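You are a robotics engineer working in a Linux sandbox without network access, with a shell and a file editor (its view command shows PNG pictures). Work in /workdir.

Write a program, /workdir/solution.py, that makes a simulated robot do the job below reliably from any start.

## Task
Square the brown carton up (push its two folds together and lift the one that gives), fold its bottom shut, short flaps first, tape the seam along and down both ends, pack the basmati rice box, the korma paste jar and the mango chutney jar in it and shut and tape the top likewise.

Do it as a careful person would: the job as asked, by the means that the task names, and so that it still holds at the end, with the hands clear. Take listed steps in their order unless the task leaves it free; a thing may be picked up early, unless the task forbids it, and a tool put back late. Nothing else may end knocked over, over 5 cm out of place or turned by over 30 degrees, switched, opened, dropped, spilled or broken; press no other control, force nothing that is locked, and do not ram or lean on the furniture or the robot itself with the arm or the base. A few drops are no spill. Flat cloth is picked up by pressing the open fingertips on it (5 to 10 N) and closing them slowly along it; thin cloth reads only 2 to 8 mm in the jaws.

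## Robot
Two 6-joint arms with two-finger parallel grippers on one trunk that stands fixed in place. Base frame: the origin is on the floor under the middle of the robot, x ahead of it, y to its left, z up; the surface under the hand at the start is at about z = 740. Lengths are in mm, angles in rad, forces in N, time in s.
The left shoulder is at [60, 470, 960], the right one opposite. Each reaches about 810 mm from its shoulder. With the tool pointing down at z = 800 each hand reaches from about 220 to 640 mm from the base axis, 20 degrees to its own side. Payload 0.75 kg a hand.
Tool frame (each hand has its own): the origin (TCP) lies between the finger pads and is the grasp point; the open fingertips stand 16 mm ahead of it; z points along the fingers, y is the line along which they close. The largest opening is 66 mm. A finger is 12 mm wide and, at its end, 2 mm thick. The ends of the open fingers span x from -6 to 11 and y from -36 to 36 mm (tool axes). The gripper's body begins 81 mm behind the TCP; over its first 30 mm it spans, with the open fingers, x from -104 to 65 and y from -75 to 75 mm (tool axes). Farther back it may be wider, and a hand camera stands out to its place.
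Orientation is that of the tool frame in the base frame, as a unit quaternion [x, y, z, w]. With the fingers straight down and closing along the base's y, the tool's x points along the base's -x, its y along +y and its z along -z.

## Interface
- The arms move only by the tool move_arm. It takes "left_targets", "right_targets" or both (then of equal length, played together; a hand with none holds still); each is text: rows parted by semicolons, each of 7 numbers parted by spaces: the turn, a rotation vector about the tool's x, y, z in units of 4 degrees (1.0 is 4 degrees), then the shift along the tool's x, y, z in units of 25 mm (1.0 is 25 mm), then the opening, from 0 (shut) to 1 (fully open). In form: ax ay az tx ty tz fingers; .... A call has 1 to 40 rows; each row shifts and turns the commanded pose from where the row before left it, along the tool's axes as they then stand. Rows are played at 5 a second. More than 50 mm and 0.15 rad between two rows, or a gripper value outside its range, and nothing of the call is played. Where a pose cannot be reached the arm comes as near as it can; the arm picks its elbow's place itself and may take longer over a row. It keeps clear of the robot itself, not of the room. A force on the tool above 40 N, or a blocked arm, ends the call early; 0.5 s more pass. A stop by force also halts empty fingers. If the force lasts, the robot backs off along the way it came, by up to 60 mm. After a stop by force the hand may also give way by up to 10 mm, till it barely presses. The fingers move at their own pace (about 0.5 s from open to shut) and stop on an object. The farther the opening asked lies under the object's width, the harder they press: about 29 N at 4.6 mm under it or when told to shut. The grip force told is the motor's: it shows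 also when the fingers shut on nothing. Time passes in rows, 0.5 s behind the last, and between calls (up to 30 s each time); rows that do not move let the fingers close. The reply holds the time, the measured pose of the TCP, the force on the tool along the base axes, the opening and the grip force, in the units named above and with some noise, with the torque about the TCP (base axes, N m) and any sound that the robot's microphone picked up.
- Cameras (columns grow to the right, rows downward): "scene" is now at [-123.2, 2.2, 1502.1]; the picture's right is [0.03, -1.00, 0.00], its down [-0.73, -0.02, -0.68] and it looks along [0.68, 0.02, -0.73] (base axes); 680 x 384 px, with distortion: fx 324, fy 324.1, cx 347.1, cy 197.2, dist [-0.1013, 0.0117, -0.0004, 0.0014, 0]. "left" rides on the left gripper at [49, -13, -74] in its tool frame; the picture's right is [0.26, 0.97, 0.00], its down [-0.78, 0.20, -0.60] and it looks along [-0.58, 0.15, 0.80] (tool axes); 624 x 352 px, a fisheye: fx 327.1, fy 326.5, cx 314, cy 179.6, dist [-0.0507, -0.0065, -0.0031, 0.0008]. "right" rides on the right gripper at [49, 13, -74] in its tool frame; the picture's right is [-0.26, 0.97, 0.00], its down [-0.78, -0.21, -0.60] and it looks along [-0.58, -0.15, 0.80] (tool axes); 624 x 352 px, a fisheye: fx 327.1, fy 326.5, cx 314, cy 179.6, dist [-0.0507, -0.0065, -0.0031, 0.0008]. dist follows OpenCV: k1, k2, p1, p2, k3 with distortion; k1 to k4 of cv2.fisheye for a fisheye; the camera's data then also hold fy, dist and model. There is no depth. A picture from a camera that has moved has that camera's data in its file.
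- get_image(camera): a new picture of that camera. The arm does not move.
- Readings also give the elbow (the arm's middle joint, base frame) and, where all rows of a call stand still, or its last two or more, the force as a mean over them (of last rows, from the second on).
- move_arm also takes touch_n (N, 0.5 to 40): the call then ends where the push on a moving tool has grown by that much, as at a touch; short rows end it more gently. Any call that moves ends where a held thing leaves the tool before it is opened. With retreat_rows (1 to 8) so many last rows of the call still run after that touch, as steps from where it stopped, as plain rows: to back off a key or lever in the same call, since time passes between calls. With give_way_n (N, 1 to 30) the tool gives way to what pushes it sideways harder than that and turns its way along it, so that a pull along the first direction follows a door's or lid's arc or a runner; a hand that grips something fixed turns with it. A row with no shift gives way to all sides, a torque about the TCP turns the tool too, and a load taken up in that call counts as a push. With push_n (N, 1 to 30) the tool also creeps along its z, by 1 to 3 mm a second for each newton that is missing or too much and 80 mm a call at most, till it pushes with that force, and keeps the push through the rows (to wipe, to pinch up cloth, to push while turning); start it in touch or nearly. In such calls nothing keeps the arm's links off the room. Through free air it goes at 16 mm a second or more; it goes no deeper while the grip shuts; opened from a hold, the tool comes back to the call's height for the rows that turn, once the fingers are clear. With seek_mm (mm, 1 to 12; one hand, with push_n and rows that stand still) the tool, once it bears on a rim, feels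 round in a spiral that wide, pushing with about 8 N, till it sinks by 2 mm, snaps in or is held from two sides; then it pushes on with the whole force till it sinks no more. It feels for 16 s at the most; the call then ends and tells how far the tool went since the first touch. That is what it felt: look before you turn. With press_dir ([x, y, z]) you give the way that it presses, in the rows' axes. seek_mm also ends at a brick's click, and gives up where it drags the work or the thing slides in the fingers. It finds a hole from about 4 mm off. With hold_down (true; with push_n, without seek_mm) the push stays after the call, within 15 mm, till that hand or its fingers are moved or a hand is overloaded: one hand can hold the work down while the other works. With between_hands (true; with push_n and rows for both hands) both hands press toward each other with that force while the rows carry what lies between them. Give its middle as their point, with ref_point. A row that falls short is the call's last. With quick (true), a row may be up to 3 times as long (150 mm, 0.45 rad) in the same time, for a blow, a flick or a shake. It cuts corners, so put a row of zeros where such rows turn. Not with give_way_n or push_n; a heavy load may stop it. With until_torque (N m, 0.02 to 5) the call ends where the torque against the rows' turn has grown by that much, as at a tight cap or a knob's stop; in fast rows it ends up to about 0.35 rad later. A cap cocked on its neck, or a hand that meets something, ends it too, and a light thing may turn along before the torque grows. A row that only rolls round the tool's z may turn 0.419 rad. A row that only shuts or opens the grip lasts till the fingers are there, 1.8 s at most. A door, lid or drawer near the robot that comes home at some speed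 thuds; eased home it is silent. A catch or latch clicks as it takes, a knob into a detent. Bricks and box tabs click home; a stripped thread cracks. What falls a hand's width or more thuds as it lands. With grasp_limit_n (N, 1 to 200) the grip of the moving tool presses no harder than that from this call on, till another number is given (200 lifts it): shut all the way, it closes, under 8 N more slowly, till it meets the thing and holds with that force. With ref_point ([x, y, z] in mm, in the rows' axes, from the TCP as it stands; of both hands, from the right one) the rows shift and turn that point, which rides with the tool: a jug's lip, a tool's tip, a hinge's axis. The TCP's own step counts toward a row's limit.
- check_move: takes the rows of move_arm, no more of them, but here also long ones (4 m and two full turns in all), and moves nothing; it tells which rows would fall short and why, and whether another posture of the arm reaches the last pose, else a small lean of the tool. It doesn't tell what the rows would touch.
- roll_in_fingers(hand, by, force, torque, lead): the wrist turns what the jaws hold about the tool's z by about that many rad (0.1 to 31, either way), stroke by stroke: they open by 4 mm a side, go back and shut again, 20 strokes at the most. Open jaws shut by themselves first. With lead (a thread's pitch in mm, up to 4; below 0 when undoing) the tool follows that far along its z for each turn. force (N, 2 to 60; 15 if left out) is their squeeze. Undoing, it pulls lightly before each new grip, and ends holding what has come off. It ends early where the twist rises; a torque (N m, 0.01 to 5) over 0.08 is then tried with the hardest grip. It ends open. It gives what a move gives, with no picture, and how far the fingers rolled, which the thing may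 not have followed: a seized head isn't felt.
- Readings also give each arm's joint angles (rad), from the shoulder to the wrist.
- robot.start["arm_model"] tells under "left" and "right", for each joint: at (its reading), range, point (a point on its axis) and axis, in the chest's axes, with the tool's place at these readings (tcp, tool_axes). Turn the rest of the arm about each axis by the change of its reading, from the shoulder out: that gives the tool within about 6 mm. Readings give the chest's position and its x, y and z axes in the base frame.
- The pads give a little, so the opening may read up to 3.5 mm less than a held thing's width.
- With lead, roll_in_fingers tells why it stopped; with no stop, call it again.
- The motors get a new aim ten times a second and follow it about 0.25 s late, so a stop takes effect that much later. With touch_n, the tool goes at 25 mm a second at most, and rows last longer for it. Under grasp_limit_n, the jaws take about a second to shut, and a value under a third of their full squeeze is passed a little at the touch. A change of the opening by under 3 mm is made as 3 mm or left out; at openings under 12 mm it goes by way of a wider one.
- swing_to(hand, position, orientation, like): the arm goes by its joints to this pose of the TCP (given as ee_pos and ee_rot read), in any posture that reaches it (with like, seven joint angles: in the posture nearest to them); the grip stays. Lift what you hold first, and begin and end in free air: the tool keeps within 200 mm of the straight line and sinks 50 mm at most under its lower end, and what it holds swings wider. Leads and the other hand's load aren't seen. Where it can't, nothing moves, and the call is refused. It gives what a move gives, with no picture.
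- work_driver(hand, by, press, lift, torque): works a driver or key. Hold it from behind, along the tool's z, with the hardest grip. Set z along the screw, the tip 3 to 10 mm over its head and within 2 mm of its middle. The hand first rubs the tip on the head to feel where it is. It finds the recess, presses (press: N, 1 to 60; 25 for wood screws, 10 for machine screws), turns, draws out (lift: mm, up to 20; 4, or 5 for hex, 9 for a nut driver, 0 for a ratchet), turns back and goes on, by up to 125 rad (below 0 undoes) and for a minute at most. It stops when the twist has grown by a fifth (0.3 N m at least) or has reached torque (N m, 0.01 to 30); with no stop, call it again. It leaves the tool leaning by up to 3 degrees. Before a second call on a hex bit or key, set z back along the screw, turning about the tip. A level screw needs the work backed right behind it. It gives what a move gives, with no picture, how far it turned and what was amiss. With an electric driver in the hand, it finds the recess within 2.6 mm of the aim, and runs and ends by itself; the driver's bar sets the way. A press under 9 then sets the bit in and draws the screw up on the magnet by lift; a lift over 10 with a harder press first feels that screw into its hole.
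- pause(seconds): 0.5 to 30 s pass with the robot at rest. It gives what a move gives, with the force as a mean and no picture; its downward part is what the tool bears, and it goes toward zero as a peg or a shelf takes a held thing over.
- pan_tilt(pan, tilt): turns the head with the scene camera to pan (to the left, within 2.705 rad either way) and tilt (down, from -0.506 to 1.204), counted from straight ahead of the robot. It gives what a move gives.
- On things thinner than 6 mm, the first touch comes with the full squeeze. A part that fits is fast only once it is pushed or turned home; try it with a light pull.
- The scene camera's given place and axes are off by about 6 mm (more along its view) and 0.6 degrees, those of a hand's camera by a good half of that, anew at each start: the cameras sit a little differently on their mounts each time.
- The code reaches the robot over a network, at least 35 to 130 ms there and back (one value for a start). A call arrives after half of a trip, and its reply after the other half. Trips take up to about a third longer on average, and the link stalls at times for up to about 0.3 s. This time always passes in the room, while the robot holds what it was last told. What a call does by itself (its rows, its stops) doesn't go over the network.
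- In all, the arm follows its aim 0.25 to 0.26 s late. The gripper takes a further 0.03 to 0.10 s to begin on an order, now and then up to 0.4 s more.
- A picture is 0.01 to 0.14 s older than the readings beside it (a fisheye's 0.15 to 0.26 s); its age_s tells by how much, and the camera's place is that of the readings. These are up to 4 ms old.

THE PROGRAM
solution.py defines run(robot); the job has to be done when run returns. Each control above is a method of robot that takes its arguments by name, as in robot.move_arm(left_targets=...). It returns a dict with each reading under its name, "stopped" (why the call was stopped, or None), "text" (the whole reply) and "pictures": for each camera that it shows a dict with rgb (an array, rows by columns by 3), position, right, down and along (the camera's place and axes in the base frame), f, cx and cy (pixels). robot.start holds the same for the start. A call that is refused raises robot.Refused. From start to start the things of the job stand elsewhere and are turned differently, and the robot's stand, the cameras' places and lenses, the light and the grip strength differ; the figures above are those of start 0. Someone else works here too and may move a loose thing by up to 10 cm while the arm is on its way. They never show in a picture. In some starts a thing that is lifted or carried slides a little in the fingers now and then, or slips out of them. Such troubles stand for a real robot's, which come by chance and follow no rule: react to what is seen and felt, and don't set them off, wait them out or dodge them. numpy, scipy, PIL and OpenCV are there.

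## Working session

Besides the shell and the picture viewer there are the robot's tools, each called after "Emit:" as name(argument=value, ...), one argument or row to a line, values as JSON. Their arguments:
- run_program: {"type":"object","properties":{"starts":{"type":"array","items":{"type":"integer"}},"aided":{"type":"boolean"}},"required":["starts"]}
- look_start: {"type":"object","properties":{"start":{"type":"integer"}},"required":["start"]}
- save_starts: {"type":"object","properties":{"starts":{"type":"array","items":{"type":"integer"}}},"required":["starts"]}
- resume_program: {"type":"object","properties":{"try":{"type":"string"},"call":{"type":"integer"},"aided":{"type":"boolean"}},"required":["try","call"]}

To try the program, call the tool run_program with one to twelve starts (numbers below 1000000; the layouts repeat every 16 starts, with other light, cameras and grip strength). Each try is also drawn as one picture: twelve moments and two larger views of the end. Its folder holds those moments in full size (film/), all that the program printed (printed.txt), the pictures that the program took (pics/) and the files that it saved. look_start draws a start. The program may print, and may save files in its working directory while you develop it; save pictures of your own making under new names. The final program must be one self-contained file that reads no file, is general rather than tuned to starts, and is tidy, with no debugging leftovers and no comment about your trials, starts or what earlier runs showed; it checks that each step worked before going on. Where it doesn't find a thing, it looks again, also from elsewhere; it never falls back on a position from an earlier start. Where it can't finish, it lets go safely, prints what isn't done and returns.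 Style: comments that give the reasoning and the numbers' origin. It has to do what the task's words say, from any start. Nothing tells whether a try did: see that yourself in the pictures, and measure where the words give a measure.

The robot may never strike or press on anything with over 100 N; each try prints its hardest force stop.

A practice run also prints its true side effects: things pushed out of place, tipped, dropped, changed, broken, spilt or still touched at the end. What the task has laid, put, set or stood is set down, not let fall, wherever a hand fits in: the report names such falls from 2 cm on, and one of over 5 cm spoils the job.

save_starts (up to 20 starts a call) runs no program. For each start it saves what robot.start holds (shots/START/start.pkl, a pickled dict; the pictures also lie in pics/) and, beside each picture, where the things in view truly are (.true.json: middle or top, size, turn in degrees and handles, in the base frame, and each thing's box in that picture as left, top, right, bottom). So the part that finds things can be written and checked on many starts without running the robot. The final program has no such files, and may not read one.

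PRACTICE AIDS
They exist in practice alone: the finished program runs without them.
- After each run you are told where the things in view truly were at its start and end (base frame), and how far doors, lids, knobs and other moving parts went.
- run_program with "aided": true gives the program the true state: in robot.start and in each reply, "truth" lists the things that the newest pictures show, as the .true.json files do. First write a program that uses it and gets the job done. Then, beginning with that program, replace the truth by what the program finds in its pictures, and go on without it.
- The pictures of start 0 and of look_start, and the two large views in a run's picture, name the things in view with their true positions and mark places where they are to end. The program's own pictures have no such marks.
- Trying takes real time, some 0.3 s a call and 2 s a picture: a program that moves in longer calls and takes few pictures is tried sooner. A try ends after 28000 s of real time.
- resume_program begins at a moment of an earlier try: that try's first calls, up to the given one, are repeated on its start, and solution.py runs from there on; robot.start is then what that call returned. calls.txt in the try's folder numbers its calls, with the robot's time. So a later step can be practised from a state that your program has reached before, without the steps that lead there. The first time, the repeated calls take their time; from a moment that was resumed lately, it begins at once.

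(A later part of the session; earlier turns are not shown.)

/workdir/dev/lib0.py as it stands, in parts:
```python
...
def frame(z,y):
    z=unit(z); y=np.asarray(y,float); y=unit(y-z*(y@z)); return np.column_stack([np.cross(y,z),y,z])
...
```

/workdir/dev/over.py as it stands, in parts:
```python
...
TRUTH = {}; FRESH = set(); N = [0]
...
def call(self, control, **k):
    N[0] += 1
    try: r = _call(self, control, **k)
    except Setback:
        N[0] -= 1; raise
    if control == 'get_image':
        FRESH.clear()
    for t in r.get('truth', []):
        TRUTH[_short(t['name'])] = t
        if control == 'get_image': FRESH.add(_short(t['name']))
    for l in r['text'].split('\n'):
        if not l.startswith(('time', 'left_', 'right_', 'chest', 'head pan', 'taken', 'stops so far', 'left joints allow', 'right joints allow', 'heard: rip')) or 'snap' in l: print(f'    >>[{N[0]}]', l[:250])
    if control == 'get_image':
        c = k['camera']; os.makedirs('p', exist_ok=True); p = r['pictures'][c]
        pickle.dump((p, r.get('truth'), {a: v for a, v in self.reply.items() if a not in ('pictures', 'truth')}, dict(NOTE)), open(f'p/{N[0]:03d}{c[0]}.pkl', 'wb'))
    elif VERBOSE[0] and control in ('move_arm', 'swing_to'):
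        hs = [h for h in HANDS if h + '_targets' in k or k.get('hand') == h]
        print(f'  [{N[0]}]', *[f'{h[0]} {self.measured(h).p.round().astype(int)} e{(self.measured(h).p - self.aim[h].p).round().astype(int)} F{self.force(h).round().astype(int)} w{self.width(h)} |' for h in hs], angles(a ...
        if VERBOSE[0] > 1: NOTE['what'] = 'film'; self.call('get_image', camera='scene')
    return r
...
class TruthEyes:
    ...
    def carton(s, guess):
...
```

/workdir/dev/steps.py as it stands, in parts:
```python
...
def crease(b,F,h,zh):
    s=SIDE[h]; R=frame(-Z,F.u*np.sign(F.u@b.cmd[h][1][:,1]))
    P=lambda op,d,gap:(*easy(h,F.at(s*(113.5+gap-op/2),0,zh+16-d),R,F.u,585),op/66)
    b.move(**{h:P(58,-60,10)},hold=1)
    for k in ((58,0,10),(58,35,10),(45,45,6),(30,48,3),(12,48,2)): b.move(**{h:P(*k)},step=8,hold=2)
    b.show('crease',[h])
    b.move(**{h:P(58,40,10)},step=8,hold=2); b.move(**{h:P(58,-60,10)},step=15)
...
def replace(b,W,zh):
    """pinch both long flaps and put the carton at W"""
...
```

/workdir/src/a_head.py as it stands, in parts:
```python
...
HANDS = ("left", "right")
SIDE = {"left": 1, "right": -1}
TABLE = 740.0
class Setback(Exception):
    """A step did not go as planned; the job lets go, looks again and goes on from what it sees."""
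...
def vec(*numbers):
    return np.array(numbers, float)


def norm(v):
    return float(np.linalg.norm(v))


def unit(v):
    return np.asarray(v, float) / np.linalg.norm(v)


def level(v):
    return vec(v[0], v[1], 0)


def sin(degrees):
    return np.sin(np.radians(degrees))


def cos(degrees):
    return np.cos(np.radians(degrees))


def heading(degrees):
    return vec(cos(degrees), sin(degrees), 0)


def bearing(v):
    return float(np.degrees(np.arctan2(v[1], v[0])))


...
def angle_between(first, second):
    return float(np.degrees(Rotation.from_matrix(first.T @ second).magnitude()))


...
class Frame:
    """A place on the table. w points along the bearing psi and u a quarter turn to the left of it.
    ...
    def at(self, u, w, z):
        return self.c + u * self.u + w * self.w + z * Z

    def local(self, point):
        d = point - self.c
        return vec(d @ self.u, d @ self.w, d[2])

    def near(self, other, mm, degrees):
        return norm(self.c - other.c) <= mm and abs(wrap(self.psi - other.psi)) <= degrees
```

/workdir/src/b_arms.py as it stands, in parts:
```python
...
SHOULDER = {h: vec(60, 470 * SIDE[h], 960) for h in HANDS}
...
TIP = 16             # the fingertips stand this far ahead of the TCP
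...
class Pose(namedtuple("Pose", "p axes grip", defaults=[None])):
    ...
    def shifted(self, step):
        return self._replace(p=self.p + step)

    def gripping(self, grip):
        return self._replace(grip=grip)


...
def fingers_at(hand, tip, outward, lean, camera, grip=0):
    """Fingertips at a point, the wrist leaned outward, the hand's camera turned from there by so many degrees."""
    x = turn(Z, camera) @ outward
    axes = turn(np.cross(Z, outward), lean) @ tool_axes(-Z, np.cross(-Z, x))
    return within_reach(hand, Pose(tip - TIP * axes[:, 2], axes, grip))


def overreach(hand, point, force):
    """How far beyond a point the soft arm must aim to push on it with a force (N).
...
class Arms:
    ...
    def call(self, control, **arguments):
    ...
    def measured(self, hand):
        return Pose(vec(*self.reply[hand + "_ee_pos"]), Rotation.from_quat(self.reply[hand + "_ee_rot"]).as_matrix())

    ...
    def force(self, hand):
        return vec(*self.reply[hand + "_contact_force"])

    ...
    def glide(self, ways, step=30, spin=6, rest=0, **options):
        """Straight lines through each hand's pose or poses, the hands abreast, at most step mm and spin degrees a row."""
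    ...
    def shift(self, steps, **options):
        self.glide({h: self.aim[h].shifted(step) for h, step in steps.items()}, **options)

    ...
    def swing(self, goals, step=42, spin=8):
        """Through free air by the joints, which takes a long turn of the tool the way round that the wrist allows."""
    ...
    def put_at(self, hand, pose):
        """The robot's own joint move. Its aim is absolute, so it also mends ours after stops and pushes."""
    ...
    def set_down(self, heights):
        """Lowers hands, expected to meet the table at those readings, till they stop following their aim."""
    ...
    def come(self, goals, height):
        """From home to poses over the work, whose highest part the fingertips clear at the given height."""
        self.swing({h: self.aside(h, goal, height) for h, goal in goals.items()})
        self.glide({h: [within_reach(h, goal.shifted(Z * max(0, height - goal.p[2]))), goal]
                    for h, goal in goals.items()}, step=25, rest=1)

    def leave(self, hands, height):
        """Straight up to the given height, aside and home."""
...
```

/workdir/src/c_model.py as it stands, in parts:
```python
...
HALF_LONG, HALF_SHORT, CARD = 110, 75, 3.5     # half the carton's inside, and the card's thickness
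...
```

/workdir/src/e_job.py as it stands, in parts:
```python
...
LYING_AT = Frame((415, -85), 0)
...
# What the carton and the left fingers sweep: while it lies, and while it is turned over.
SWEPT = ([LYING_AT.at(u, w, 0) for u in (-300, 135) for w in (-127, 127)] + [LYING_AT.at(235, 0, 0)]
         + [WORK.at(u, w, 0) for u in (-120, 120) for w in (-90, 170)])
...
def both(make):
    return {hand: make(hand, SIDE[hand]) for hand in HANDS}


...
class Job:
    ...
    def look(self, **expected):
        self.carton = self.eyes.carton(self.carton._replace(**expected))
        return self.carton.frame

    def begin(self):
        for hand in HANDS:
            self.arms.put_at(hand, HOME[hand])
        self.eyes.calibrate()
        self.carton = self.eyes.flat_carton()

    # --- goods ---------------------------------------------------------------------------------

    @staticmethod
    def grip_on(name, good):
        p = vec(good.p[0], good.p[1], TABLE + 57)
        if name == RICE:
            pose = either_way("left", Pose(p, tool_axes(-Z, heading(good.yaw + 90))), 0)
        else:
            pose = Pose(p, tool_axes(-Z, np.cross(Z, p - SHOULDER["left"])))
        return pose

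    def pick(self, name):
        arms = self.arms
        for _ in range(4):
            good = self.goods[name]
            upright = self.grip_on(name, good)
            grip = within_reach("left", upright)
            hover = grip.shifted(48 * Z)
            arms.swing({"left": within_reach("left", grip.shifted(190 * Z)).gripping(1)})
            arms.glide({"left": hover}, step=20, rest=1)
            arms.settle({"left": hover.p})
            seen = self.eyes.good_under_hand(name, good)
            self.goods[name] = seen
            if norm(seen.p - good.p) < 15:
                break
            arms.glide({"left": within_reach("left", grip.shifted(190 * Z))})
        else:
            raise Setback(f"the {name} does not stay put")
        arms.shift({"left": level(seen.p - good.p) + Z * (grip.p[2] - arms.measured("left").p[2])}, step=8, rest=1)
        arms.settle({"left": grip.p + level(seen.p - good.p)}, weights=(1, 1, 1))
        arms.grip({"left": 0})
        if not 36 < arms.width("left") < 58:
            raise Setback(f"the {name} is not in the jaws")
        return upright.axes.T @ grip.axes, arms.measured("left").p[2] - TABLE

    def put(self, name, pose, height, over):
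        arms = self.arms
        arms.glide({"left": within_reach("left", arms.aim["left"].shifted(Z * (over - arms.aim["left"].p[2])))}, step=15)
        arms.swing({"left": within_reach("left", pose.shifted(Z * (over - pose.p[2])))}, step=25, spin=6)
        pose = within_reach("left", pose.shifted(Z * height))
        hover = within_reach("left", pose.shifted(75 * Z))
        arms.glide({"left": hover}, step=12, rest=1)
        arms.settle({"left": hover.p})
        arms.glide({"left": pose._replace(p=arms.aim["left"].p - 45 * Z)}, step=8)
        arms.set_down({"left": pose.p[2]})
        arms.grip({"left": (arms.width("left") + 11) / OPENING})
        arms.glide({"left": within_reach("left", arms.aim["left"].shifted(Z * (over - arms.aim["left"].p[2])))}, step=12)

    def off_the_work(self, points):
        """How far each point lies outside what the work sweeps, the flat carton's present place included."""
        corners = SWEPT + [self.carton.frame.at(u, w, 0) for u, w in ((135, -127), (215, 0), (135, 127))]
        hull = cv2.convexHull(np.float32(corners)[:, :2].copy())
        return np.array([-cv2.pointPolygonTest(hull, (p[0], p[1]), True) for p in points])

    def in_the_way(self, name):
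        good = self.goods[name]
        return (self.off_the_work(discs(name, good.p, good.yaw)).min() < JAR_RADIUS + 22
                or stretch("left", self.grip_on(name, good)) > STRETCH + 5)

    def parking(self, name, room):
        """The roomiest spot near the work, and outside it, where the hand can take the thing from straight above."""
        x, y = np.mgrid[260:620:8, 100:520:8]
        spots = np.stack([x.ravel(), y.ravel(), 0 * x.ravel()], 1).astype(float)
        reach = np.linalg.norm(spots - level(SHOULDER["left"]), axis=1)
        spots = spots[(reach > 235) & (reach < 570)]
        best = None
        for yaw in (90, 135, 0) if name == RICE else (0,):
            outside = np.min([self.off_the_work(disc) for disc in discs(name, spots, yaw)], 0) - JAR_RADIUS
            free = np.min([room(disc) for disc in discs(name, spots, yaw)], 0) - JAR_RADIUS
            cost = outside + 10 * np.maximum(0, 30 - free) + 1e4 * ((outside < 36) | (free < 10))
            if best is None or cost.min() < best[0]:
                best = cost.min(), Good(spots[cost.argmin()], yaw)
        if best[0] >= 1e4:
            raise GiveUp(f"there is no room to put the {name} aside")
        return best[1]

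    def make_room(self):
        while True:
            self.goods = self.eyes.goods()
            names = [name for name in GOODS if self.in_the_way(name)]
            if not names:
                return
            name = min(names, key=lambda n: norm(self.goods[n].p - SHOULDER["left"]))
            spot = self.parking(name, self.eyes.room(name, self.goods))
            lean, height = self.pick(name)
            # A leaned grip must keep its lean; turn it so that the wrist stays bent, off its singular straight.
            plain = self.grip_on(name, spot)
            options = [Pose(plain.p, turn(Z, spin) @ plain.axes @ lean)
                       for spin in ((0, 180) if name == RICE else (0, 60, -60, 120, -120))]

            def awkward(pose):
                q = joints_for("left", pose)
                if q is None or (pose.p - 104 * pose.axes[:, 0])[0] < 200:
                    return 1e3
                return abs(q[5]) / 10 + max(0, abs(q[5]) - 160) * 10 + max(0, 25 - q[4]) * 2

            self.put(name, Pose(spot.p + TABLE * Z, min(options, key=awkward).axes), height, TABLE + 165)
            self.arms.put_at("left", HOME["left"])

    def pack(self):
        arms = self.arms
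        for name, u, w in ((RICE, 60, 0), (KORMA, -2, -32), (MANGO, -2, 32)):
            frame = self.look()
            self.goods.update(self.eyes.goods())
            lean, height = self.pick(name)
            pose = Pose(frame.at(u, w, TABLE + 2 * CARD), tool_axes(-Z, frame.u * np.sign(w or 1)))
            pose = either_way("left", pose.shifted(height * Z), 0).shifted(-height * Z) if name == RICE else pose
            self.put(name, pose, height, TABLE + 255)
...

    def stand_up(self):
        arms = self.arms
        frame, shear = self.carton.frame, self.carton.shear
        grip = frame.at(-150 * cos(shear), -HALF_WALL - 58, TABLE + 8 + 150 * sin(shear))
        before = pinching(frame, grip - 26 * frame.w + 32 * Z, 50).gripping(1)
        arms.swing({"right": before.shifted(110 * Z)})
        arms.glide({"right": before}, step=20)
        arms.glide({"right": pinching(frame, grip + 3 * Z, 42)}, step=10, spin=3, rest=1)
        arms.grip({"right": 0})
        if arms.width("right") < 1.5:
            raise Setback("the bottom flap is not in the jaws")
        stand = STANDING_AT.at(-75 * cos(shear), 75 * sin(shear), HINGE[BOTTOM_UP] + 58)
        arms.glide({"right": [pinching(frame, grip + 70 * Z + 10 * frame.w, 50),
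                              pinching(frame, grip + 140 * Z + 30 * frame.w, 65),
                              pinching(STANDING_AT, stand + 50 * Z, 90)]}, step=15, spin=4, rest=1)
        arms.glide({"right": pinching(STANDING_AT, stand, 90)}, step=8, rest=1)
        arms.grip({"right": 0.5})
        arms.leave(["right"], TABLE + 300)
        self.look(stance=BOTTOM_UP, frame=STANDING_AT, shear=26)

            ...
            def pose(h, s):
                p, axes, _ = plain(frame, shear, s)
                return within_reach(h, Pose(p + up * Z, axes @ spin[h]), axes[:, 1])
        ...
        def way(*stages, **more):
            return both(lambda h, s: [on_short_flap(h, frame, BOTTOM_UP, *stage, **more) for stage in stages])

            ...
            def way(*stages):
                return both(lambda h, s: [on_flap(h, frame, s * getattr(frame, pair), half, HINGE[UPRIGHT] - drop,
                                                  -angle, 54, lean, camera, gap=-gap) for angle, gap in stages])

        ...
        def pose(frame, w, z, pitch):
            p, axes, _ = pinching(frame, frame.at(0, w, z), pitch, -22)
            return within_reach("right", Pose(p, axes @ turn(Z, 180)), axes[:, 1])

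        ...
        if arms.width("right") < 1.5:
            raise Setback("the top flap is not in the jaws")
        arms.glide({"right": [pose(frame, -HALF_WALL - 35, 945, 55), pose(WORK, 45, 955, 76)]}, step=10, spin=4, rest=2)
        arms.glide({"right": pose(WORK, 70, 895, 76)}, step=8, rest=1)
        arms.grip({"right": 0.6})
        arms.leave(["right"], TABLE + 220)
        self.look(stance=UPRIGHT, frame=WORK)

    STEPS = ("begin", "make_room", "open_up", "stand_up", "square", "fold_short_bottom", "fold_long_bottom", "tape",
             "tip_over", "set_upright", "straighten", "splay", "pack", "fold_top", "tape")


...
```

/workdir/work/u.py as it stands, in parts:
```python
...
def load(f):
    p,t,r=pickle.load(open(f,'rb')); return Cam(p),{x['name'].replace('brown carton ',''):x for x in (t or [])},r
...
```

Emit:
resume_program(
  try="086_start10",
  call=37,
  aided=true,
)

```text
start 10: the program ran to its end; ended at 224 s after 141 calls; force stops 2, the hardest at 41 N; side effects: kit carton is still touched; kit carton right is still touched; picture: runs/089_start10/film.png
truly, at the start (base frame, mm): brown carton middle [445.0, -55.0, 742.0], turned -90.0 degrees; basmati rice box middle [572.0, 280.0, 773.0], turned 40.0 degrees; brown carton inside top [400.0, -55.0, 818.0], turned -90.0 degrees; korma paste jar middle [610.0, 165.0, 773.0], turned 123.0 degrees; mango chutney jar middle [447.0, 241.0, 773.0], turned -113.0 degrees; brown carton left bottom flap middle [360.0, -20.0, 748.0], turned to 0.0 degrees (shut 90.0, open 0.0); brown carton front bottom flap middle [356.0, -55.0, 742.0], turned to 0.0 degrees (shut 90.0, open 0.0); lid middle [447.0, 241.0, 802.0], turned -113.0 degrees; brown carton left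 wall middle [445.0, -20.0, 748.0], turned to 2.0 degrees (shut 90.0, open 0.0); brown carton back bottom flap middle [356.0, -205.0, 751.0], turned to 0.0 degrees (shut 90.0, open 0.0); brown carton back wall middle [445.0, -205.0, 751.0], turned to 178.0 degrees (shut 90.0, open 0.0); brown carton left top flap middle [530.0, -20.0, 748.0], turned to 0.0 degrees (shut 90.0, open 0.0); brown carton front top flap middle [534.0, -55.0, 742.0], turned to 0.0 degrees (shut 90.0, open 0.0); gold star middle [445.0, 395.0, 777.0], turned -90.0 degrees; brown carton back top flap middle [534.0, -205.0, 751.0], turned to 0.0 degrees (shut 90.0, open 0.0); wooden bead middle [380.0, 456.0, 752.0], turned 90.0 degrees
truly, at the end (base frame, mm): brown carton middle [470.0, 29.0, 749.0], turned -103.0 degrees; basmati rice box middle [619.0, 267.0, 773.0], turned 67.0 degrees; brown carton inside top [427.0, 38.0, 827.0], turned -103.0 degrees; korma paste jar middle [574.0, 155.0, 773.0], turned 148.0 degrees; mango chutney jar middle [427.0, 244.0, 773.0], turned -138.0 degrees; brown carton left wall middle [478.0, 63.0, 756.0], turned to 2.0 degrees (shut 90.0, open 0.0); lid middle [574.0, 155.0, 802.0], turned 148.0 degrees; brown carton right wall middle [428.0, -152.0, 749.0], turned to 2.0 degrees (shut 90.0, open 0.0); brown carton right bottom flap middle [345.0, -132.0, 751.0], turned to 0.6 degrees (shut 90.0, open 0.0); brown carton left top flap middle [561.0, 43.0, 755.0], turned to -0.3 degrees (shut 90.0, open 0.0); brown carton back wall middle [436.0, -117.0, 756.0], turned to 178.0 degrees (shut 90.0, open 0.0); brown carton left bottom flap middle [395.0, 82.0, 758.0], turned to -0.3 degrees (shut 90.0, open 0.0); lid middle [427.0, 244.0, 802.0], turned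 -138.0 degrees; brown carton back bottom flap middle [349.0, -97.0, 758.0], turned to -0.2 degrees (shut 90.0, open 0.0); brown carton front top flap middle [556.0, 8.0, 748.0], turned to 0.3 degrees (shut 90.0, open 0.0); brown carton front bottom flap middle [383.0, 49.0, 751.0], turned to 0.7 degrees (shut 90.0, open 0.0)
truly, parts that move: brown carton left bottom flap turns from 90 (shut) to 0 (open) degrees: 0 at the start, -0.3 to 0.1 on the way, -0.3 at the end; brown carton front bottom flap turns from 90 (shut) to 0 (open) degrees: 0 at the start, 0 to 0.7 on the way, 0.7 at the end; brown carton left wall turns from 90 (shut) to 0 (open) degrees: 2 at the start, 2 to 12 on the way, 2 at the end; brown carton back bottom flap turns from 90 (shut) to 0 (open) degrees: 0 at the start, -0.2 to 0.3 on the way, -0.2 at the end; brown carton back wall turns from 90 (shut) to 0 (open) degrees: 178 at the start, 168 to 178 on the way, 178 at the end; brown carton left top flap turns from 90 (shut) to 0 (open) degrees: 0 at the start, -0.3 to 0.1 on the way, -0.3 at the end; brown carton front top flap turns from 90 (shut) to 0 (open) degrees: 0 at the start, 0 to 0.3 on the way, 0.3 at the end; brown carton back top flap turns from 90 (shut) to 0 (open) degrees: 0 at the start, -0.3 to 0.3 on the way, -0.3 at the end
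```

```bash
cd /workdir && ./rr
```

```text
#### 089_start10
== 2 open_up @37 t=48 real 0
(24, 90, 0, -90, 0, 14) dz 0.0 -0.3 u 119.0 -259.0 F [ 4. 14. 13.] [  0. -12.  -8.] lift 26.0 shear 2.0 True z 750.0
(24, 90, 22, -90, 0, 14) dz -6.6 0.3 u 111.0 -262.0 F [ 0. 13. 10.] [  5. -11.  -6.] lift 29.0 shear 2.0 True z 750.0
    >>[66] stopped in row 2 (right hand): the force on the tool passed its limit at 41 N (the readings are from after the stop); the commanded pose is now the measured on
(24, 90, 35, -90, 0, 14) stopped in row 2 (right hand): the force on the tool passed its limit at 41 N (the readings are from after the stop); the commanded pose is now t
    >>[74] stopped in row 2 (right hand): the force on the tool passed its limit at 40 N (the readings are from after the stop); the commanded pose is now the measured on
(24, 90, 35, -90, 6, 14) stopped in row 2 (right hand): the force on the tool passed its limit at 40 N (the readings are from after the stop); the commanded pose is now t
(33, 90, 0, -90, 0, 14) dz 8.3 5.8 u 92.0 -255.0 F [-2.  9. 11.] [ 0. -8. -9.] lift 31.0 shear 2.0 True z 749.0
(33, 90, 22, -90, 0, 14) dz 3.1 1.0 u 77.0 -237.0 F [ 2. -0. -0.] [ 0.  0. -7.] lift 34.0 shear 2.0 True z 742.0
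(33, 90, 35, -90, 0, 14) dz 1.1 1.4 u 73.0 -239.0 F [ 4. -3. -3.] [ 5.  2. -7.] lift 36.0 shear 2.0 True z 742.0
(33, 90, 35, -90, 6, 14) dz 0.3 7.2 u 108.0 -264.0 F [10. 10.  1.] [  5. -10.  -8.] lift 34.0 shear 12.0 True z 742.0
(42, 90, 0, -90, 0, 14) dz 0.3 3.1 u 108.0 -267.0 F [14.  9.  2.] [ -4. -10.  -8.] lift 27.0 shear 2.0 True z 751.0
(42, 90, 22, -90, 0, 14) dz 0.3 4.0 u 108.0 -265.0 F [12. 10.  4.] [ -2. -10.  -8.] lift 28.0 shear 2.0 True z 751.0
(42, 90, 35, -90, 0, 14) dz 0.4 2.9 u 110.0 -262.0 F [ 8. 11.  2.] [ 5. -9. -9.] lift 30.0 shear 2.0 True z 750.0
(42, 90, 35, -90, 6, 14) dz -1.7 3.4 u 107.0 -265.0 F [14.  9.  2.] [  3. -10.  -7.] lift 31.0 shear 2.0 True z 751.0
== done @ 178 real 350
```

```bash
cd /workdir && python3 -c "
import pickle,glob
seen={}
for f in sorted(glob.glob('runs/08[6-9]_start10/p/*.pkl'))[:14]:
    p,T,r,n=pickle.load(open(f,'rb'))
    for t in T:
        if 'carton' in t['name'] and t['name'] not in seen: seen[t['name']]=t; print(t)
" | cut -c1-330; ls runs/089_start10/pics | head -30 | tr '\n' ' '
```

```text
{'name': 'brown carton', 'centre': [445.0, -55.0, 742.0], 'size': [220.0, 101.0, 4.0], 'yaw': -90.0, 'tilt': 0, 'foot_top_z': [740.0, 743.0]}
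{'name': 'brown carton inside', 'top': [400.0, -55.0, 818.0], 'size': [208.0, 138.0], 'yaw': -90.0}
{'name': 'brown carton back bottom flap', 'centre': [356.0, -205.0, 751.0], 'handles': [[326.0, -240.0, 751.0]], 'moves': 'turns', 'axis': [0.0, -1.0, 0.0], 'pivot': [394.0, -205.0, 751.0], 'now': 0.0, 'shut_open': [90.0, 0.0]}
{'name': 'brown carton left bottom flap', 'centre': [360.0, -20.0, 748.0], 'handles': [[330.0, -44.0, 749.0]], 'moves': 'turns', 'axis': [0.0, -1.0, 0.03], 'pivot': [398.0, -20.0, 748.0], 'now': 0.0, 'shut_open': [90.0, 0.0]}
{'name': 'brown carton back wall', 'centre': [445.0, -205.0, 751.0], 'moves': 'turns', 'axis': [-1.0, 0.0, 0.0], 'pivot': [445.0, -315.0, 749.0], 'now': 178.0, 'shut_open': [90.0, 0.0]}
{'name': 'brown carton front bottom flap', 'centre': [356.0, -55.0, 742.0], 'handles': [[326.0, -19.0, 742.0]], 'moves': 'turns', 'axis': [0.0, 1.0, 0.0], 'pivot': [394.0, -55.0, 742.0], 'now': 0.0, 'shut_open': [90.0, 0.0]}
{'name': 'brown carton left wall', 'centre': [445.0, -20.0, 748.0], 'moves': 'turns', 'axis': [-1.0, 0.0, 0.0], 'pivot': [445.0, -95.0, 749.0], 'now': 2.0, 'shut_open': [90.0, 0.0]}
{'name': 'brown carton back top flap', 'centre': [534.0, -205.0, 751.0], 'handles': [[564.0, -205.0, 751.0]], 'moves': 'turns', 'axis': [0.0, 1.0, 0.0], 'pivot': [496.0, -205.0, 751.0], 'now': 0.0, 'shut_open': [90.0, 0.0]}
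{'name': 'brown carton left top flap', 'centre': [530.0, -20.0, 748.0], 'handles': [[560.0, -20.0, 748.0]], 'moves': 'turns', 'axis': [0.0, 1.0, -0.03], 'pivot': [492.0, -20.0, 748.0], 'now': 0.0, 'shut_open': [90.0, 0.0]}
{'name': 'brown carton front top flap', 'centre': [534.0, -55.0, 742.0], 'handles': [[564.0, -55.0, 742.0]], 'moves': 'turns', 'axis': [0.0, -1.0, 0.0], 'pivot': [496.0, -55.0, 742.0], 'now': 0.0, 'shut_open': [90.0, 0.0]}
{'name': 'carton leaflet', 'centre': [732.0, -130.0, 873.0], 'size': [420.0, 193.0, 265.0], 'yaw': -90.0, 'tilt': 0, 'foot_top_z': [740.0, 1005.0]}
{'name': 'brown carton right wall', 'centre': [467.0, -221.0, 839.0], 'moves': 'turns', 'axis': [-1.0, -0.07, 0.0], 'pivot': [462.0, -151.0, 814.0], 'now': 2.0, 'shut_open': [90.0, 0.0]}
{'name': 'brown carton right bottom flap', 'centre': [382.0, -227.0, 839.0], 'handles': [[351.0, -207.0, 830.0]], 'moves': 'turns', 'axis': [-0.07, 0.93, -0.35], 'pivot': [420.0, -225.0, 839.0], 'now': -0.0, 'shut_open': [90.0, 0.0]}
047_scene.json 047_scene.png 048_right.json 048_right.png 059_right.json 059_right.png 061_right.json 061_right.png 074_right.json 074_right.png 076_right.json 076_right.png 084_right.json 084_right.png 093_right.json 093_right.png 107_right.json 107_right.png 109_right.json 109_right.png 121_right.json 121_right.png 123_right.json 123_right.png 134_right.json 134_right.png 136_right.json 136_right.png 152_right.json 152_right.png 
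```

View /workdir/runs/089_start10/film.png

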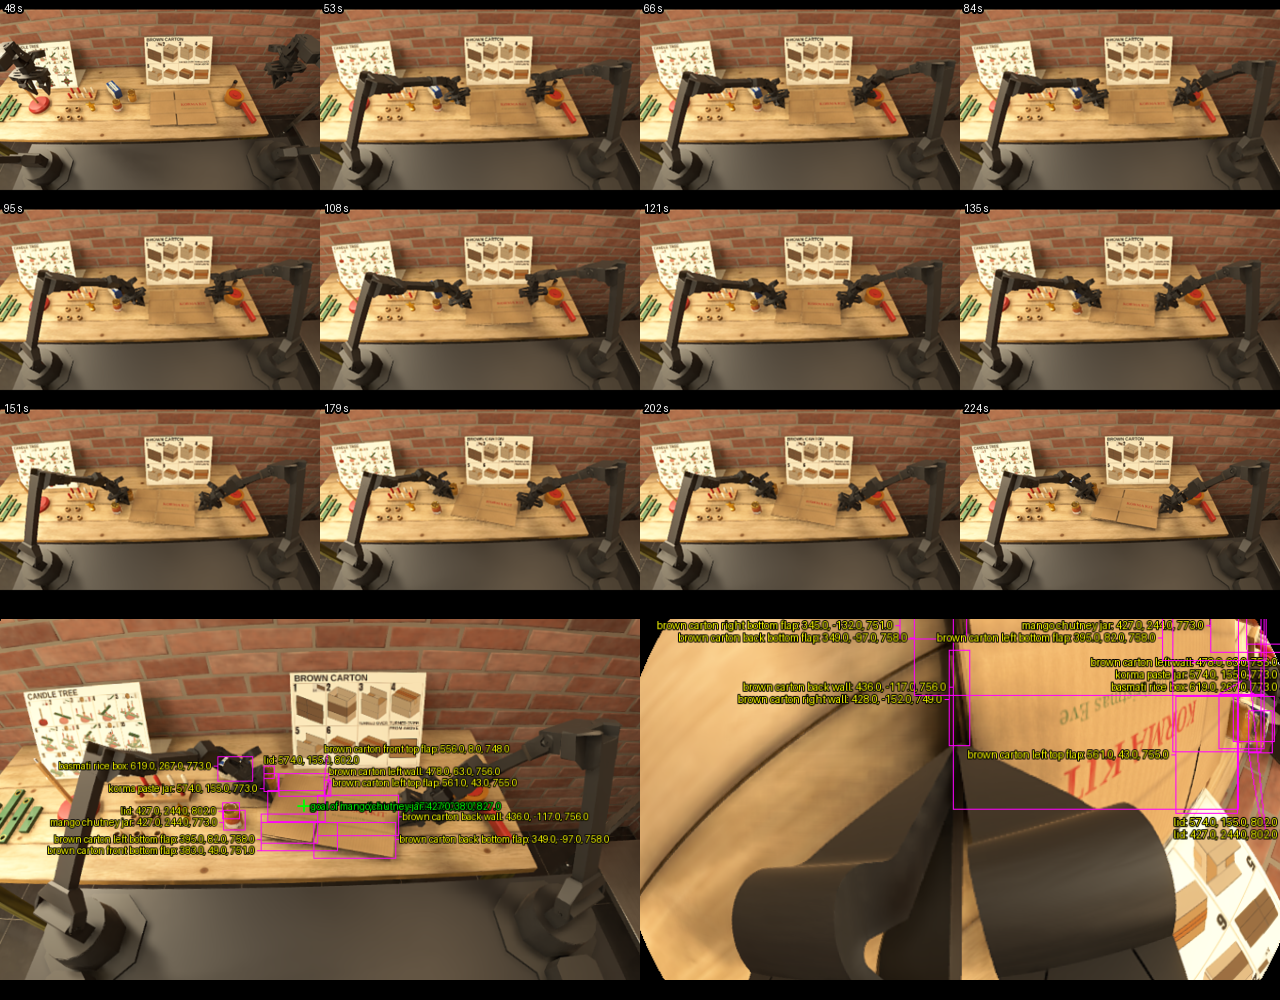

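```bash
cd /workdir && cat > dev/x_open.py <<'E'
def tframe():
    k = 'back wall'; t = TRUTH[k]; psi = bearing(-vec(*t['axis'])); c = vec(*t['centre']); l = vec(*TRUTH['left wall']['centre']); psi = bearing(l - c) - 90
    return Frame(l - 35 * heading(psi + 90), psi)
def hold_z(arms, hand, z):
    for _ in range(5):
        miss = z - arms.measured(hand).p[2]
        if abs(miss) < 0.8: return
        arms.shift({hand: Z * (miss + 1.0 * np.sign(miss))}, rest=1)
def trial(job, ll, lc, rl, rc, up, to=None):
    arms = job.arms; frame = tframe(); lean = dict(left=ll, right=rl); cam = dict(left=lc, right=rc)
    def poses(angle, push, gap=0, up=0, fr=None):
        fr = fr or frame
        fold = {"left": fr.at(112 + gap, 0, TABLE + up), "right": fr.at(-110 - 152 * cos(angle) - gap, 0, TABLE + 152 * sin(angle) + up)}
        line = unit(fold["left"] - fold["right"]); down = {"left": 3, "right": -3 if angle else 0}
        return both(lambda h, s: fingers_at(h, fold[h] + (overreach(h, fold[h], -s * push * line - down[h] * Z) if push else 0), s * fr.u, lean[h], cam[h]))
    if to:
        g = poses(0, 0, 20, 30); arms.come({'right': g['right']}, TABLE + 160); g = poses(0, 0, 20); arms.set_down({'right': g['right'].p[2]}); o = Z * (arms.measured('right').p[2] + 6 - g['right'].p[2])
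        arms.glide({'right': [g['right'].shifted(o), poses(0, 0, fr=to)['right'].shifted(o), poses(0, 0, 30, 30, fr=to)['right']]}, step=10); arms.call('get_image', camera='right'); print(FRESH, tframe().c, tframe().psi); return
    if arms.aim['left'].p[2] > 1000: arms.come({'left': poses(0, 0, 24, 30)['left']}, TABLE + 160)
    g = poses(0, 0, 24, 30)
    for h in HANDS:
        if angle_between(g[h].axes, arms.aim[h].axes) > 40: arms.shift({h: 50 * Z}); arms.swing({h: g[h].shifted(50 * Z)})
    arms.glide(g, step=15)
    beside = poses(0, 0, 24); arms.set_down({h: p.p[2] + 2 for h, p in beside.items()}); z0 = {h: arms.measured(h).p[2] for h in HANDS}
    off = {h: Z * (z0[h] + 5 - beside[h].p[2]) for h in HANDS}
    def through(*ways, **o): arms.glide({h: [w[h].shifted(off[h]) for w in ways] for h in HANDS}, **o)
    off['right'] += Z * (up - 2); through(beside, poses(0, 0, 7), step=7, rest=1)
    if up:
        z = arms.aim['right'].p[2]; hold_z(arms, 'right', z0['right'] + up); off['right'] += Z * (arms.aim['right'].p[2] - z)
    b = (arms.measured('right').p[2] - z0['right']).round(1)
    through(poses(0, 0), poses(0, 11), step=7, rest=1); a = [(arms.measured(h).p[2] - z0[h]).round(1) for h in HANDS]; y0 = [tframe().local(arms.measured(h).p + 16 * arms.measured(h).axes[:, 2])[0].round() for h in HANDS]
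    out = []
    for push in (11, 15, 19, 23):
        through(poses(9, push), step=7, rest=2); out.append(f"{TRUTH['left wall']['now']}({-arms.force('right') @ -frame.u * -1:.0f})")
        if TRUTH['left wall']['now'] > 6: break
    print((ll, lc, rl, rc, up), 'z0', *np.round(list(z0.values())), 'pre', b, 'dz', *a, 'u', *y0, 'lift', (arms.measured('right').p[2] - z0['right']).round(), 'shear', *out, frame.c[:2].round(), round(frame.psi))
    through(poses(-2, 3), poses(-1, 0, 24, 0), poses(0, 0, 24, 20), step=10)
def open_up(job):
    job.arms.call('get_image', camera='right')
    if SLIDE: trial(job, 15, 90, 22, -90, 0, to=SLIDE)
    for a in TRIALS:
        try: trial(job, *a)
        except Setback as e:
            print(a, e)
            for h in HANDS: job.arms.aim[h] = job.arms.measured(h).gripping(0)
            job.arms.shift({h: 25 * SIDE[h] * Y + 30 * Z for h in HANDS})
            for h in HANDS: job.arms.put_at(h, job.arms.aim[h])
Job.open_up = open_up
SLIDE = Frame((405, -120), -5)
TRIALS = [l + r for l in ((28, 90), (15, 180), (15, 0)) for r in ((22, -90, 6), (22, -90, 9), (0, -90, 0), (35, 0, 0), (15, 180, 5))]
E
./bld last=2 from=086_start2@69 x=dev/x_open.py
```

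```text
(no output)
```

Emit:
resume_program(
  try="086_start2",
  call=69,
  aided=true,
)

```text
start 2: the program ran to its end; ended at 491 s after 253 calls; force stops 1, the hardest at 42 N; side effects: none; picture: runs/090_start2/film.png
truly, at the start (base frame, mm): brown carton middle [401.0, -248.0, 742.0], turned -102.0 degrees; basmati rice box middle [400.0, 42.0, 773.0], turned 103.0 degrees; brown carton inside top [357.0, -239.0, 818.0], turned -102.0 degrees; korma paste jar middle [312.0, 194.0, 773.0], turned 125.0 degrees; mango chutney jar middle [545.0, 93.0, 773.0], turned -130.0 degrees; lid middle [312.0, 194.0, 802.0], turned 125.0 degrees; brown carton left bottom flap middle [325.0, -196.0, 748.0], turned to 0.0 degrees (shut 90.0, open 0.0); brown carton front bottom flap middle [314.0, -229.0, 742.0], turned to 0.0 degrees (shut 90.0, open 0.0); brown carton left wall middle [408.0, -214.0, 748.0], turned to 2.0 degrees (shut 90.0, open 0.0); gold star middle [395.0, 245.0, 777.0], turned -90.0 degrees; brown carton back bottom flap middle [282.0, -376.0, 751.0], turned to 0.0 degrees (shut 90.0, open 0.0); lid middle [545.0, 93.0, 802.0], turned -130.0 degrees; brown carton left top flap middle [491.0, -232.0, 748.0], turned to 0.0 degrees (shut 90.0, open 0.0); brown carton front top flap middle [487.0, -267.0, 742.0], turned to 0.0 degrees (shut 90.0, open 0.0); brown carton back wall middle [369.0, -395.0, 751.0], turned to 178.0 degrees (shut 90.0, open 0.0); wooden bead middle [330.0, 306.0, 752.0], turned 90.0 degrees
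truly, at the end (base frame, mm): brown carton middle [408.0, -235.0, 742.0], turned -88.0 degrees; basmati rice box middle [583.0, 178.0, 773.0], turned -161.0 degrees; brown carton inside top [364.0, -237.0, 818.0], turned -88.0 degrees; korma paste jar middle [302.0, 217.0, 773.0], turned 122.0 degrees; mango chutney jar middle [261.0, 296.0, 773.0], turned -139.0 degrees; brown carton back wall middle [414.0, -385.0, 751.0], turned to 178.0 degrees (shut 90.0, open 0.0); brown carton back bottom flap middle [326.0, -388.0, 751.0], turned to 0.1 degrees (shut 90.0, open 0.0); brown carton back top flap middle [503.0, -381.0, 751.0], turned to -0.4 degrees (shut 90.0, open 0.0); red tape gun middle [457.0, -618.0, 769.0], turned 9.0 degrees; brown carton left top flap middle [492.0, -196.0, 748.0], turned to -0.0 degrees (shut 90.0, open 0.0); brown carton left wall middle [407.0, -200.0, 748.0], turned to 2.0 degrees (shut 90.0, open 0.0); brown carton front bottom flap middle [319.0, -238.0, 742.0], turned to 0.1 degrees (shut 90.0, open 0.0); brown carton front top flap middle [497.0, -231.0, 742.0], turned to 0.3 degrees (shut 90.0, open 0.0); brown carton left bottom flap middle [322.0, -203.0, 748.0], turned to -0.0 degrees (shut 90.0, open 0.0); gold star middle [395.0, 245.0, 777.0], turned -90.0 degrees; lid middle [302.0, 217.0, 802.0], turned 122.0 degrees
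truly, parts that move: brown carton left bottom flap turns from 90 (shut) to 0 (open) degrees: 0 at the start, -0.1 to 0 on the way, -0 at the end; brown carton front bottom flap turns from 90 (shut) to 0 (open) degrees: 0 at the start, 0 to 0.3 on the way, 0.1 at the end; brown carton left wall turns from 90 (shut) to 0 (open) degrees: 2 at the start, 2 to 11.4 on the way, 2 at the end; brown carton back bottom flap turns from 90 (shut) to 0 (open) degrees: 0 at the start, -0.2 to 0.2 on the way, 0.1 at the end; brown carton left top flap turns from 90 (shut) to 0 (open) degrees: 0 at the start, -0.1 to 0 on the way, -0 at the end; brown carton front top flap turns from 90 (shut) to 0 (open) degrees: 0 at the start, 0 to 0.5 on the way, 0.3 at the end; brown carton back wall turns from 90 (shut) to 0 (open) degrees: 178 at the start, 168.6 to 178 on the way, 178 at the end; brown carton back top flap turns from 90 (shut) to 0 (open) degrees: 0 at the start, -0.4 to 0.3 on the way, -0.4 at the end
```

```bash
cd /workdir && ./rr
```

```text
#### 090_start2
== 2 open_up @69 t=105 real 148
{'back top flap', 'red tape gun', 'front top flap', 'basmati rice box', 'front bottom flap', 'mango chutney jar', 'wooden bead', 'korma paste jar', 'back bottom flap', 'i
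(28, 90, 22, -90, 6) the left hand cannot reach [ 338. -187.  750.]
(28, 90, 22, -90, 9) z0 764.0 752.0 pre 9.5 dz -0.2 8.9 u 93.0 -259.0 lift 33.0 shear 2.0(4) 2.0(8) 2.1(12) 2.0(13) [ 387. -162.] -3
(28, 90, 0, -90, 0) z0 763.0 755.0 pre 0.6 dz -6.9 -0.1 u 108.0 -264.0 lift 16.0 shear 2.0(9) 2.0(13) 2.0(18) 2.0(22) [ 395. -104.] -7
    >>[132] stopped in row 6 (right hand): the force on the tool passed its limit at 42 N (the readings are from after the stop); the commanded pose is now the measured o
(28, 90, 35, 0, 0) stopped in row 6 (right hand): the force on the tool passed its limit at 42 N (the readings are from after the stop); the commanded pose is now the mea
(28, 90, 15, 180, 5) z0 756.0 753.0 pre 4.3 dz -0.9 6.5 u 110.0 -266.0 lift 30.0 shear 2.0(-1) 2.0(1) 2.0(2) 2.0(2) [401. -29.] -10
(15, 180, 22, -90, 6) z0 756.0 752.0 pre 7.8 dz 0.2 7.2 u 113.0 -255.0 lift 24.0 shear 7.6(6) [403.  -2.] -12
(15, 180, 22, -90, 9) z0 756.0 751.0 pre 10.8 dz 0.0 12.0 u 121.0 -248.0 lift 31.0 shear 2.0(-0) 2.0(-0) 2.0(-0) 2.0(1) [471. -20.] -8
    >>[207] stopped in row 4 (left hand): the arm was blocked (hand on something outside); the commanded pose is now the measured one
(15, 180, 0, -90, 0) stopped in row 4 (left hand): the arm was blocked (hand on something outside); the commanded pose is now the measured one
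(15, 180, 35, 0, 0) z0 766.0 754.0 pre 0.2 dz -4.0 0.0 u 110.0 -257.0 lift 17.0 shear 2.0(8) 2.0(12) 2.0(11) 2.0(9) [459. -90.] -8
(15, 180, 15, 180, 5) z0 766.0 753.0 pre 4.3 dz -3.1 6.7 u 108.0 -267.0 lift 29.0 shear 2.0(0) 2.0(0) 2.0(1) 2.0(2) [478. -16.] -11
(15, 0, 22, -90, 6) z0 758.0 752.0 pre 6.6 dz -0.1 7.6 u 108.0 -260.0 lift 32.0 shear 2.0(6) 11.4(9) [438. -98.] -7
(15, 0, 22, -90, 9) z0 758.0 752.0 pre 8.4 dz 0.0 9.5 u 110.0 -259.0 lift 36.0 shear 2.0(-1) 2.0(0) 2.0(-2) 2.0(-2) [ 446. -102.] -8
    >>[287] stopped in row 5 (left hand): the arm was blocked (hand on something outside); the commanded pose is now the measured one
(15, 0, 0, -90, 0) stopped in row 5 (left hand): the arm was blocked (hand on something outside); the commanded pose is now the measured one
(15, 0, 35, 0, 0) z0 759.0 754.0 pre -0.4 dz 0.6 -0.2 u 108.0 -258.0 lift 18.0 shear 2.0(5) 2.0(8) 8.6(13) [ 443. -148.] -7
(15, 0, 15, 180, 5) z0 766.0 754.0 pre 6.8 dz -6.6 6.0 u 108.0 -266.0 lift 26.0 shear 2.0(-0) 2.0(-0) 2.0(-0) 2.0(-0) [ 440. -144.] -7
== done @ 322 real 857
```

```bash
cd /workdir && python3 - <<'E'
p='src/e_job.py'; s=open(p).read()
a=s.index("    def open_up("); b=s.index("    def stand_up(")
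s=s[:a]+'''    @staticmethod
    def at_folds(frame, shear=0, push=0, gap=0, up=0, lean=15):
        """Fingertips at the lying carton's folds, pushing them together with so many N.

        Leaned by 15 degrees, the left tip's corner stands 3 mm over the table: at the crease.
        """
        fold = {"left": frame.at(114 + gap, 0, TABLE + up),
                "right": frame.at(-110 - 152 * cos(shear) - gap, 0, TABLE + 152 * sin(shear) + up)}
        line = unit(fold["left"] - fold["right"])
        if push:
            fold["left"] += overreach("left", fold["left"], -push * line - 3 * Z)
            fold["right"] += overreach("right", fold["right"], push * line + (3 * Z if shear else 0))
        return lambda hand: (fingers_at(hand, fold[hand], frame.u, lean, 0) if hand == "left"
                             else fingers_at(hand, fold[hand], -frame.u, 20, -90))

    def land_at_folds(self, frame, hands):
        """Feels the table beside the folds. Gives the readings there, and the heights to add for skimming it."""
        arms = self.arms
        arms.come({h: self.at_folds(frame, gap=18, up=30)(h) for h in hands}, TABLE + 160)
        beside = {h: self.at_folds(frame, gap=18)(h).p[2] for h in hands}
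        arms.set_down({h: z + 2 for h, z in beside.items()})
        table = {h: arms.measured(h).p[2] for h in hands}
        return table, {h: table[h] + 5 - beside[h] for h in hands}

    def through(self, lift, *ways, **options):
        self.arms.glide({h: [way(h).shifted(up * Z) for way in ways] for h, up in lift.items()}, **options)

    def fetch(self):
        """Slides the flat carton to where both hands work well; never to the right, where the tape gun lies."""
        frame = self.look()
        place = Frame((LYING_AT.c[0], max(LYING_AT.c[1], frame.c[1])), 0)
        met = frame
        while norm(level(met.at(HALF_LONG, 0, 0) - SHOULDER["left"])) > 635:
            met = Frame(met.at(5, 0, 0), met.psi)
        if not met.near(frame, 10, 1):
            place, push, hands = Frame(met.at(15, 0, 0), met.psi), 0, ["right"]
        elif not frame.near(place, 16, 6):
            push, hands = 8, HANDS
        else:
            return True
        _, lift = self.land_at_folds(frame, hands)
        halfway = Frame((frame.c + place.c) / 2, (frame.psi + place.psi) / 2)
        self.through(lift, self.at_folds(frame, gap=18), self.at_folds(frame),
                     *[self.at_folds(stage, push=push) for stage in (frame, halfway, place)], step=8, spin=2, rest=1)
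        self.through(lift, self.at_folds(place), self.at_folds(place, gap=18, up=10), step=10)
        self.arms.leave(hands, TABLE + 160)
        self.look(frame=place)

    def fetch_all(self):
        for _ in range(4):
            if self.fetch():
                return

    def open_up(self):
        arms, frame = self.arms, self.carton.frame
        table, lift = self.land_at_folds(frame, HANDS)

        def span():
            left, right = (pose.p + TIP * pose.axes[:, 2] for pose in map(arms.measured, HANDS))
            return norm(left - right)

        def stage(*shear_and_push, **more):
            return self.at_folds(frame, *shear_and_push, **more)

        def touch_at(height):
            """Brings the right tip lightly onto its fold at that height over the table."""
            for _ in range(5):
                self.through(lift, stage(gap=14), stage(), stage(0, 5), step=7, rest=1)
                miss = table["right"] + height - arms.measured("right").p[2]
                print("touch", height, miss, span())
                if abs(miss) < 1:
                    return span() > 360
                lift["right"] += 0.8 * miss

        # Flat, the four walls are a toggle only 3 mm off its dead point. It gives only to a push within
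        # 2 mm of the right fold's crease, which is 8.7 mm high; the tip's edge is 2 mm over its end.
        lift["right"] += 4
        for height, push in ((6.3, 14), (4.8, 18), (7.6, 18), (3.3, 20), (6.3, 20)):
            if not touch_at(height):
                continue
            self.through(lift, stage(0, push), step=7, rest=1)
            flat = span()
            self.through(lift, *[stage(shear, push) for shear in (8, 20, 34)], step=6, rest=2)
            print("span", flat, span())
            # Opened by 30 degrees, the folds are 12 mm nearer to each other.
            if 7 < flat - span() < 45:
                break
            self.through(lift, stage(15, 8), stage(-2, 5), step=7)
        else:
            raise Setback("the flat carton does not open")
        # The left wrist leans out of the rising wall's way.
        self.through(lift, stage(48, 8, lean=22), stage(62, 6, lean=32), stage(75, 6, lean=38), stage(90, 6, lean=38),
                     step=8, spin=3, rest=2)
        self.through(lift, stage(60, 3, lean=30), stage(35), stage(35, gap=25, up=15), step=12, spin=4)
        arms.leave(HANDS, TABLE + 200)
        self.look(shear=32)

'''+s[b:]
s=s.replace('"make_room", "open_up"','"make_room", "fetch_all", "open_up"')
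s=s.replace("LYING_AT.at(235, 0, 0)","LYING_AT.at(220, 0, 0)")
open(p,'w').write(s)
E
./bld last=8 loud=2:1,3:1,4:1,5:1 from=086_start2@69
```

```text
(no output)
```

Emit:
resume_program(
  try="086_start2",
  call=69,
  aided=true,
)

```text
start 2: the program ran to its end; ended at 261 s after 73 calls; force stops 0; side effects: kit carton is still touched; kit carton right is still touched; kit carton back is still touched; picture: runs/091_start2/film.png
truly, at the start (base frame, mm): brown carton middle [401.0, -248.0, 742.0], turned -102.0 degrees; basmati rice box middle [400.0, 42.0, 773.0], turned 103.0 degrees; brown carton inside top [357.0, -239.0, 818.0], turned -102.0 degrees; korma paste jar middle [312.0, 194.0, 773.0], turned 125.0 degrees; mango chutney jar middle [545.0, 93.0, 773.0], turned -130.0 degrees; lid middle [312.0, 194.0, 802.0], turned 125.0 degrees; brown carton left bottom flap middle [325.0, -196.0, 748.0], turned to 0.0 degrees (shut 90.0, open 0.0); brown carton front bottom flap middle [314.0, -229.0, 742.0], turned to 0.0 degrees (shut 90.0, open 0.0); brown carton left wall middle [408.0, -214.0, 748.0], turned to 2.0 degrees (shut 90.0, open 0.0); gold star middle [395.0, 245.0, 777.0], turned -90.0 degrees; brown carton back bottom flap middle [282.0, -376.0, 751.0], turned to 0.0 degrees (shut 90.0, open 0.0); lid middle [545.0, 93.0, 802.0], turned -130.0 degrees; brown carton left top flap middle [491.0, -232.0, 748.0], turned to 0.0 degrees (shut 90.0, open 0.0); brown carton front top flap middle [487.0, -267.0, 742.0], turned to 0.0 degrees (shut 90.0, open 0.0); brown carton back wall middle [369.0, -395.0, 751.0], turned to 178.0 degrees (shut 90.0, open 0.0); wooden bead middle [330.0, 306.0, 752.0], turned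 90.0 degrees
truly, at the end (base frame, mm): brown carton middle [435.0, -89.0, 743.0], turned -91.0 degrees; basmati rice box middle [503.0, 183.0, 773.0], turned 179.0 degrees; brown carton inside top [390.0, -87.0, 820.0], turned -91.0 degrees; korma paste jar middle [302.0, 217.0, 773.0], turned 122.0 degrees; mango chutney jar middle [261.0, 296.0, 773.0], turned -139.0 degrees; brown carton left wall middle [435.0, -54.0, 750.0], turned to 2.1 degrees (shut 90.0, open 0.0); brown carton right wall middle [430.0, -274.0, 749.0], turned to 2.1 degrees (shut 90.0, open 0.0); brown carton left bottom flap middle [351.0, -52.0, 750.0], turned to -0.2 degrees (shut 90.0, open 0.0); brown carton right bottom flap middle [345.0, -272.0, 749.0], turned to 0.4 degrees (shut 90.0, open 0.0); brown carton back wall middle [431.0, -239.0, 755.0], turned to 177.9 degrees (shut 90.0, open 0.0); brown carton left top flap middle [520.0, -56.0, 750.0], turned to -0.0 degrees (shut 90.0, open 0.0); brown carton front bottom flap middle [346.0, -87.0, 744.0], turned to 0.6 degrees (shut 90.0, open 0.0); brown carton back bottom flap middle [342.0, -236.0, 755.0], turned to -0.0 degrees (shut 90.0, open 0.0); brown carton front top flap middle [523.0, -91.0, 744.0], turned to 0.4 degrees (shut 90.0, open 0.0); brown carton back top flap middle [520.0, -241.0, 755.0], turned to 0.0 degrees (shut 90.0, open 0.0); gold star middle [395.0, 245.0, 777.0], turned -90.0 degrees
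truly, parts that move: brown carton left bottom flap turns from 90 (shut) to 0 (open) degrees: 0 at the start, -0.2 to 0 on the way, -0.2 at the end; brown carton front bottom flap turns from 90 (shut) to 0 (open) degrees: 0 at the start, 0 to 0.6 on the way, 0.6 at the end; brown carton left wall turns from 90 (shut) to 0 (open) degrees: 2 at the start, 2 to 2.2 on the way, 2.1 at the end; brown carton back bottom flap turns from 90 (shut) to 0 (open) degrees: 0 at the start, 0 to 0 on the way, -0 at the end; brown carton left top flap turns from 90 (shut) to 0 (open) degrees: 0 at the start, -0.1 to 0 on the way, -0 at the end; brown carton front top flap turns from 90 (shut) to 0 (open) degrees: 0 at the start, 0 to 0.5 on the way, 0.4 at the end; brown carton back wall turns from 90 (shut) to 0 (open) degrees: 178 at the start, 177.8 to 178 on the way, 177.9 at the end; brown carton back top flap turns from 90 (shut) to 0 (open) degrees: 0 at the start, 0 to 0 on the way, 0 at the end
```

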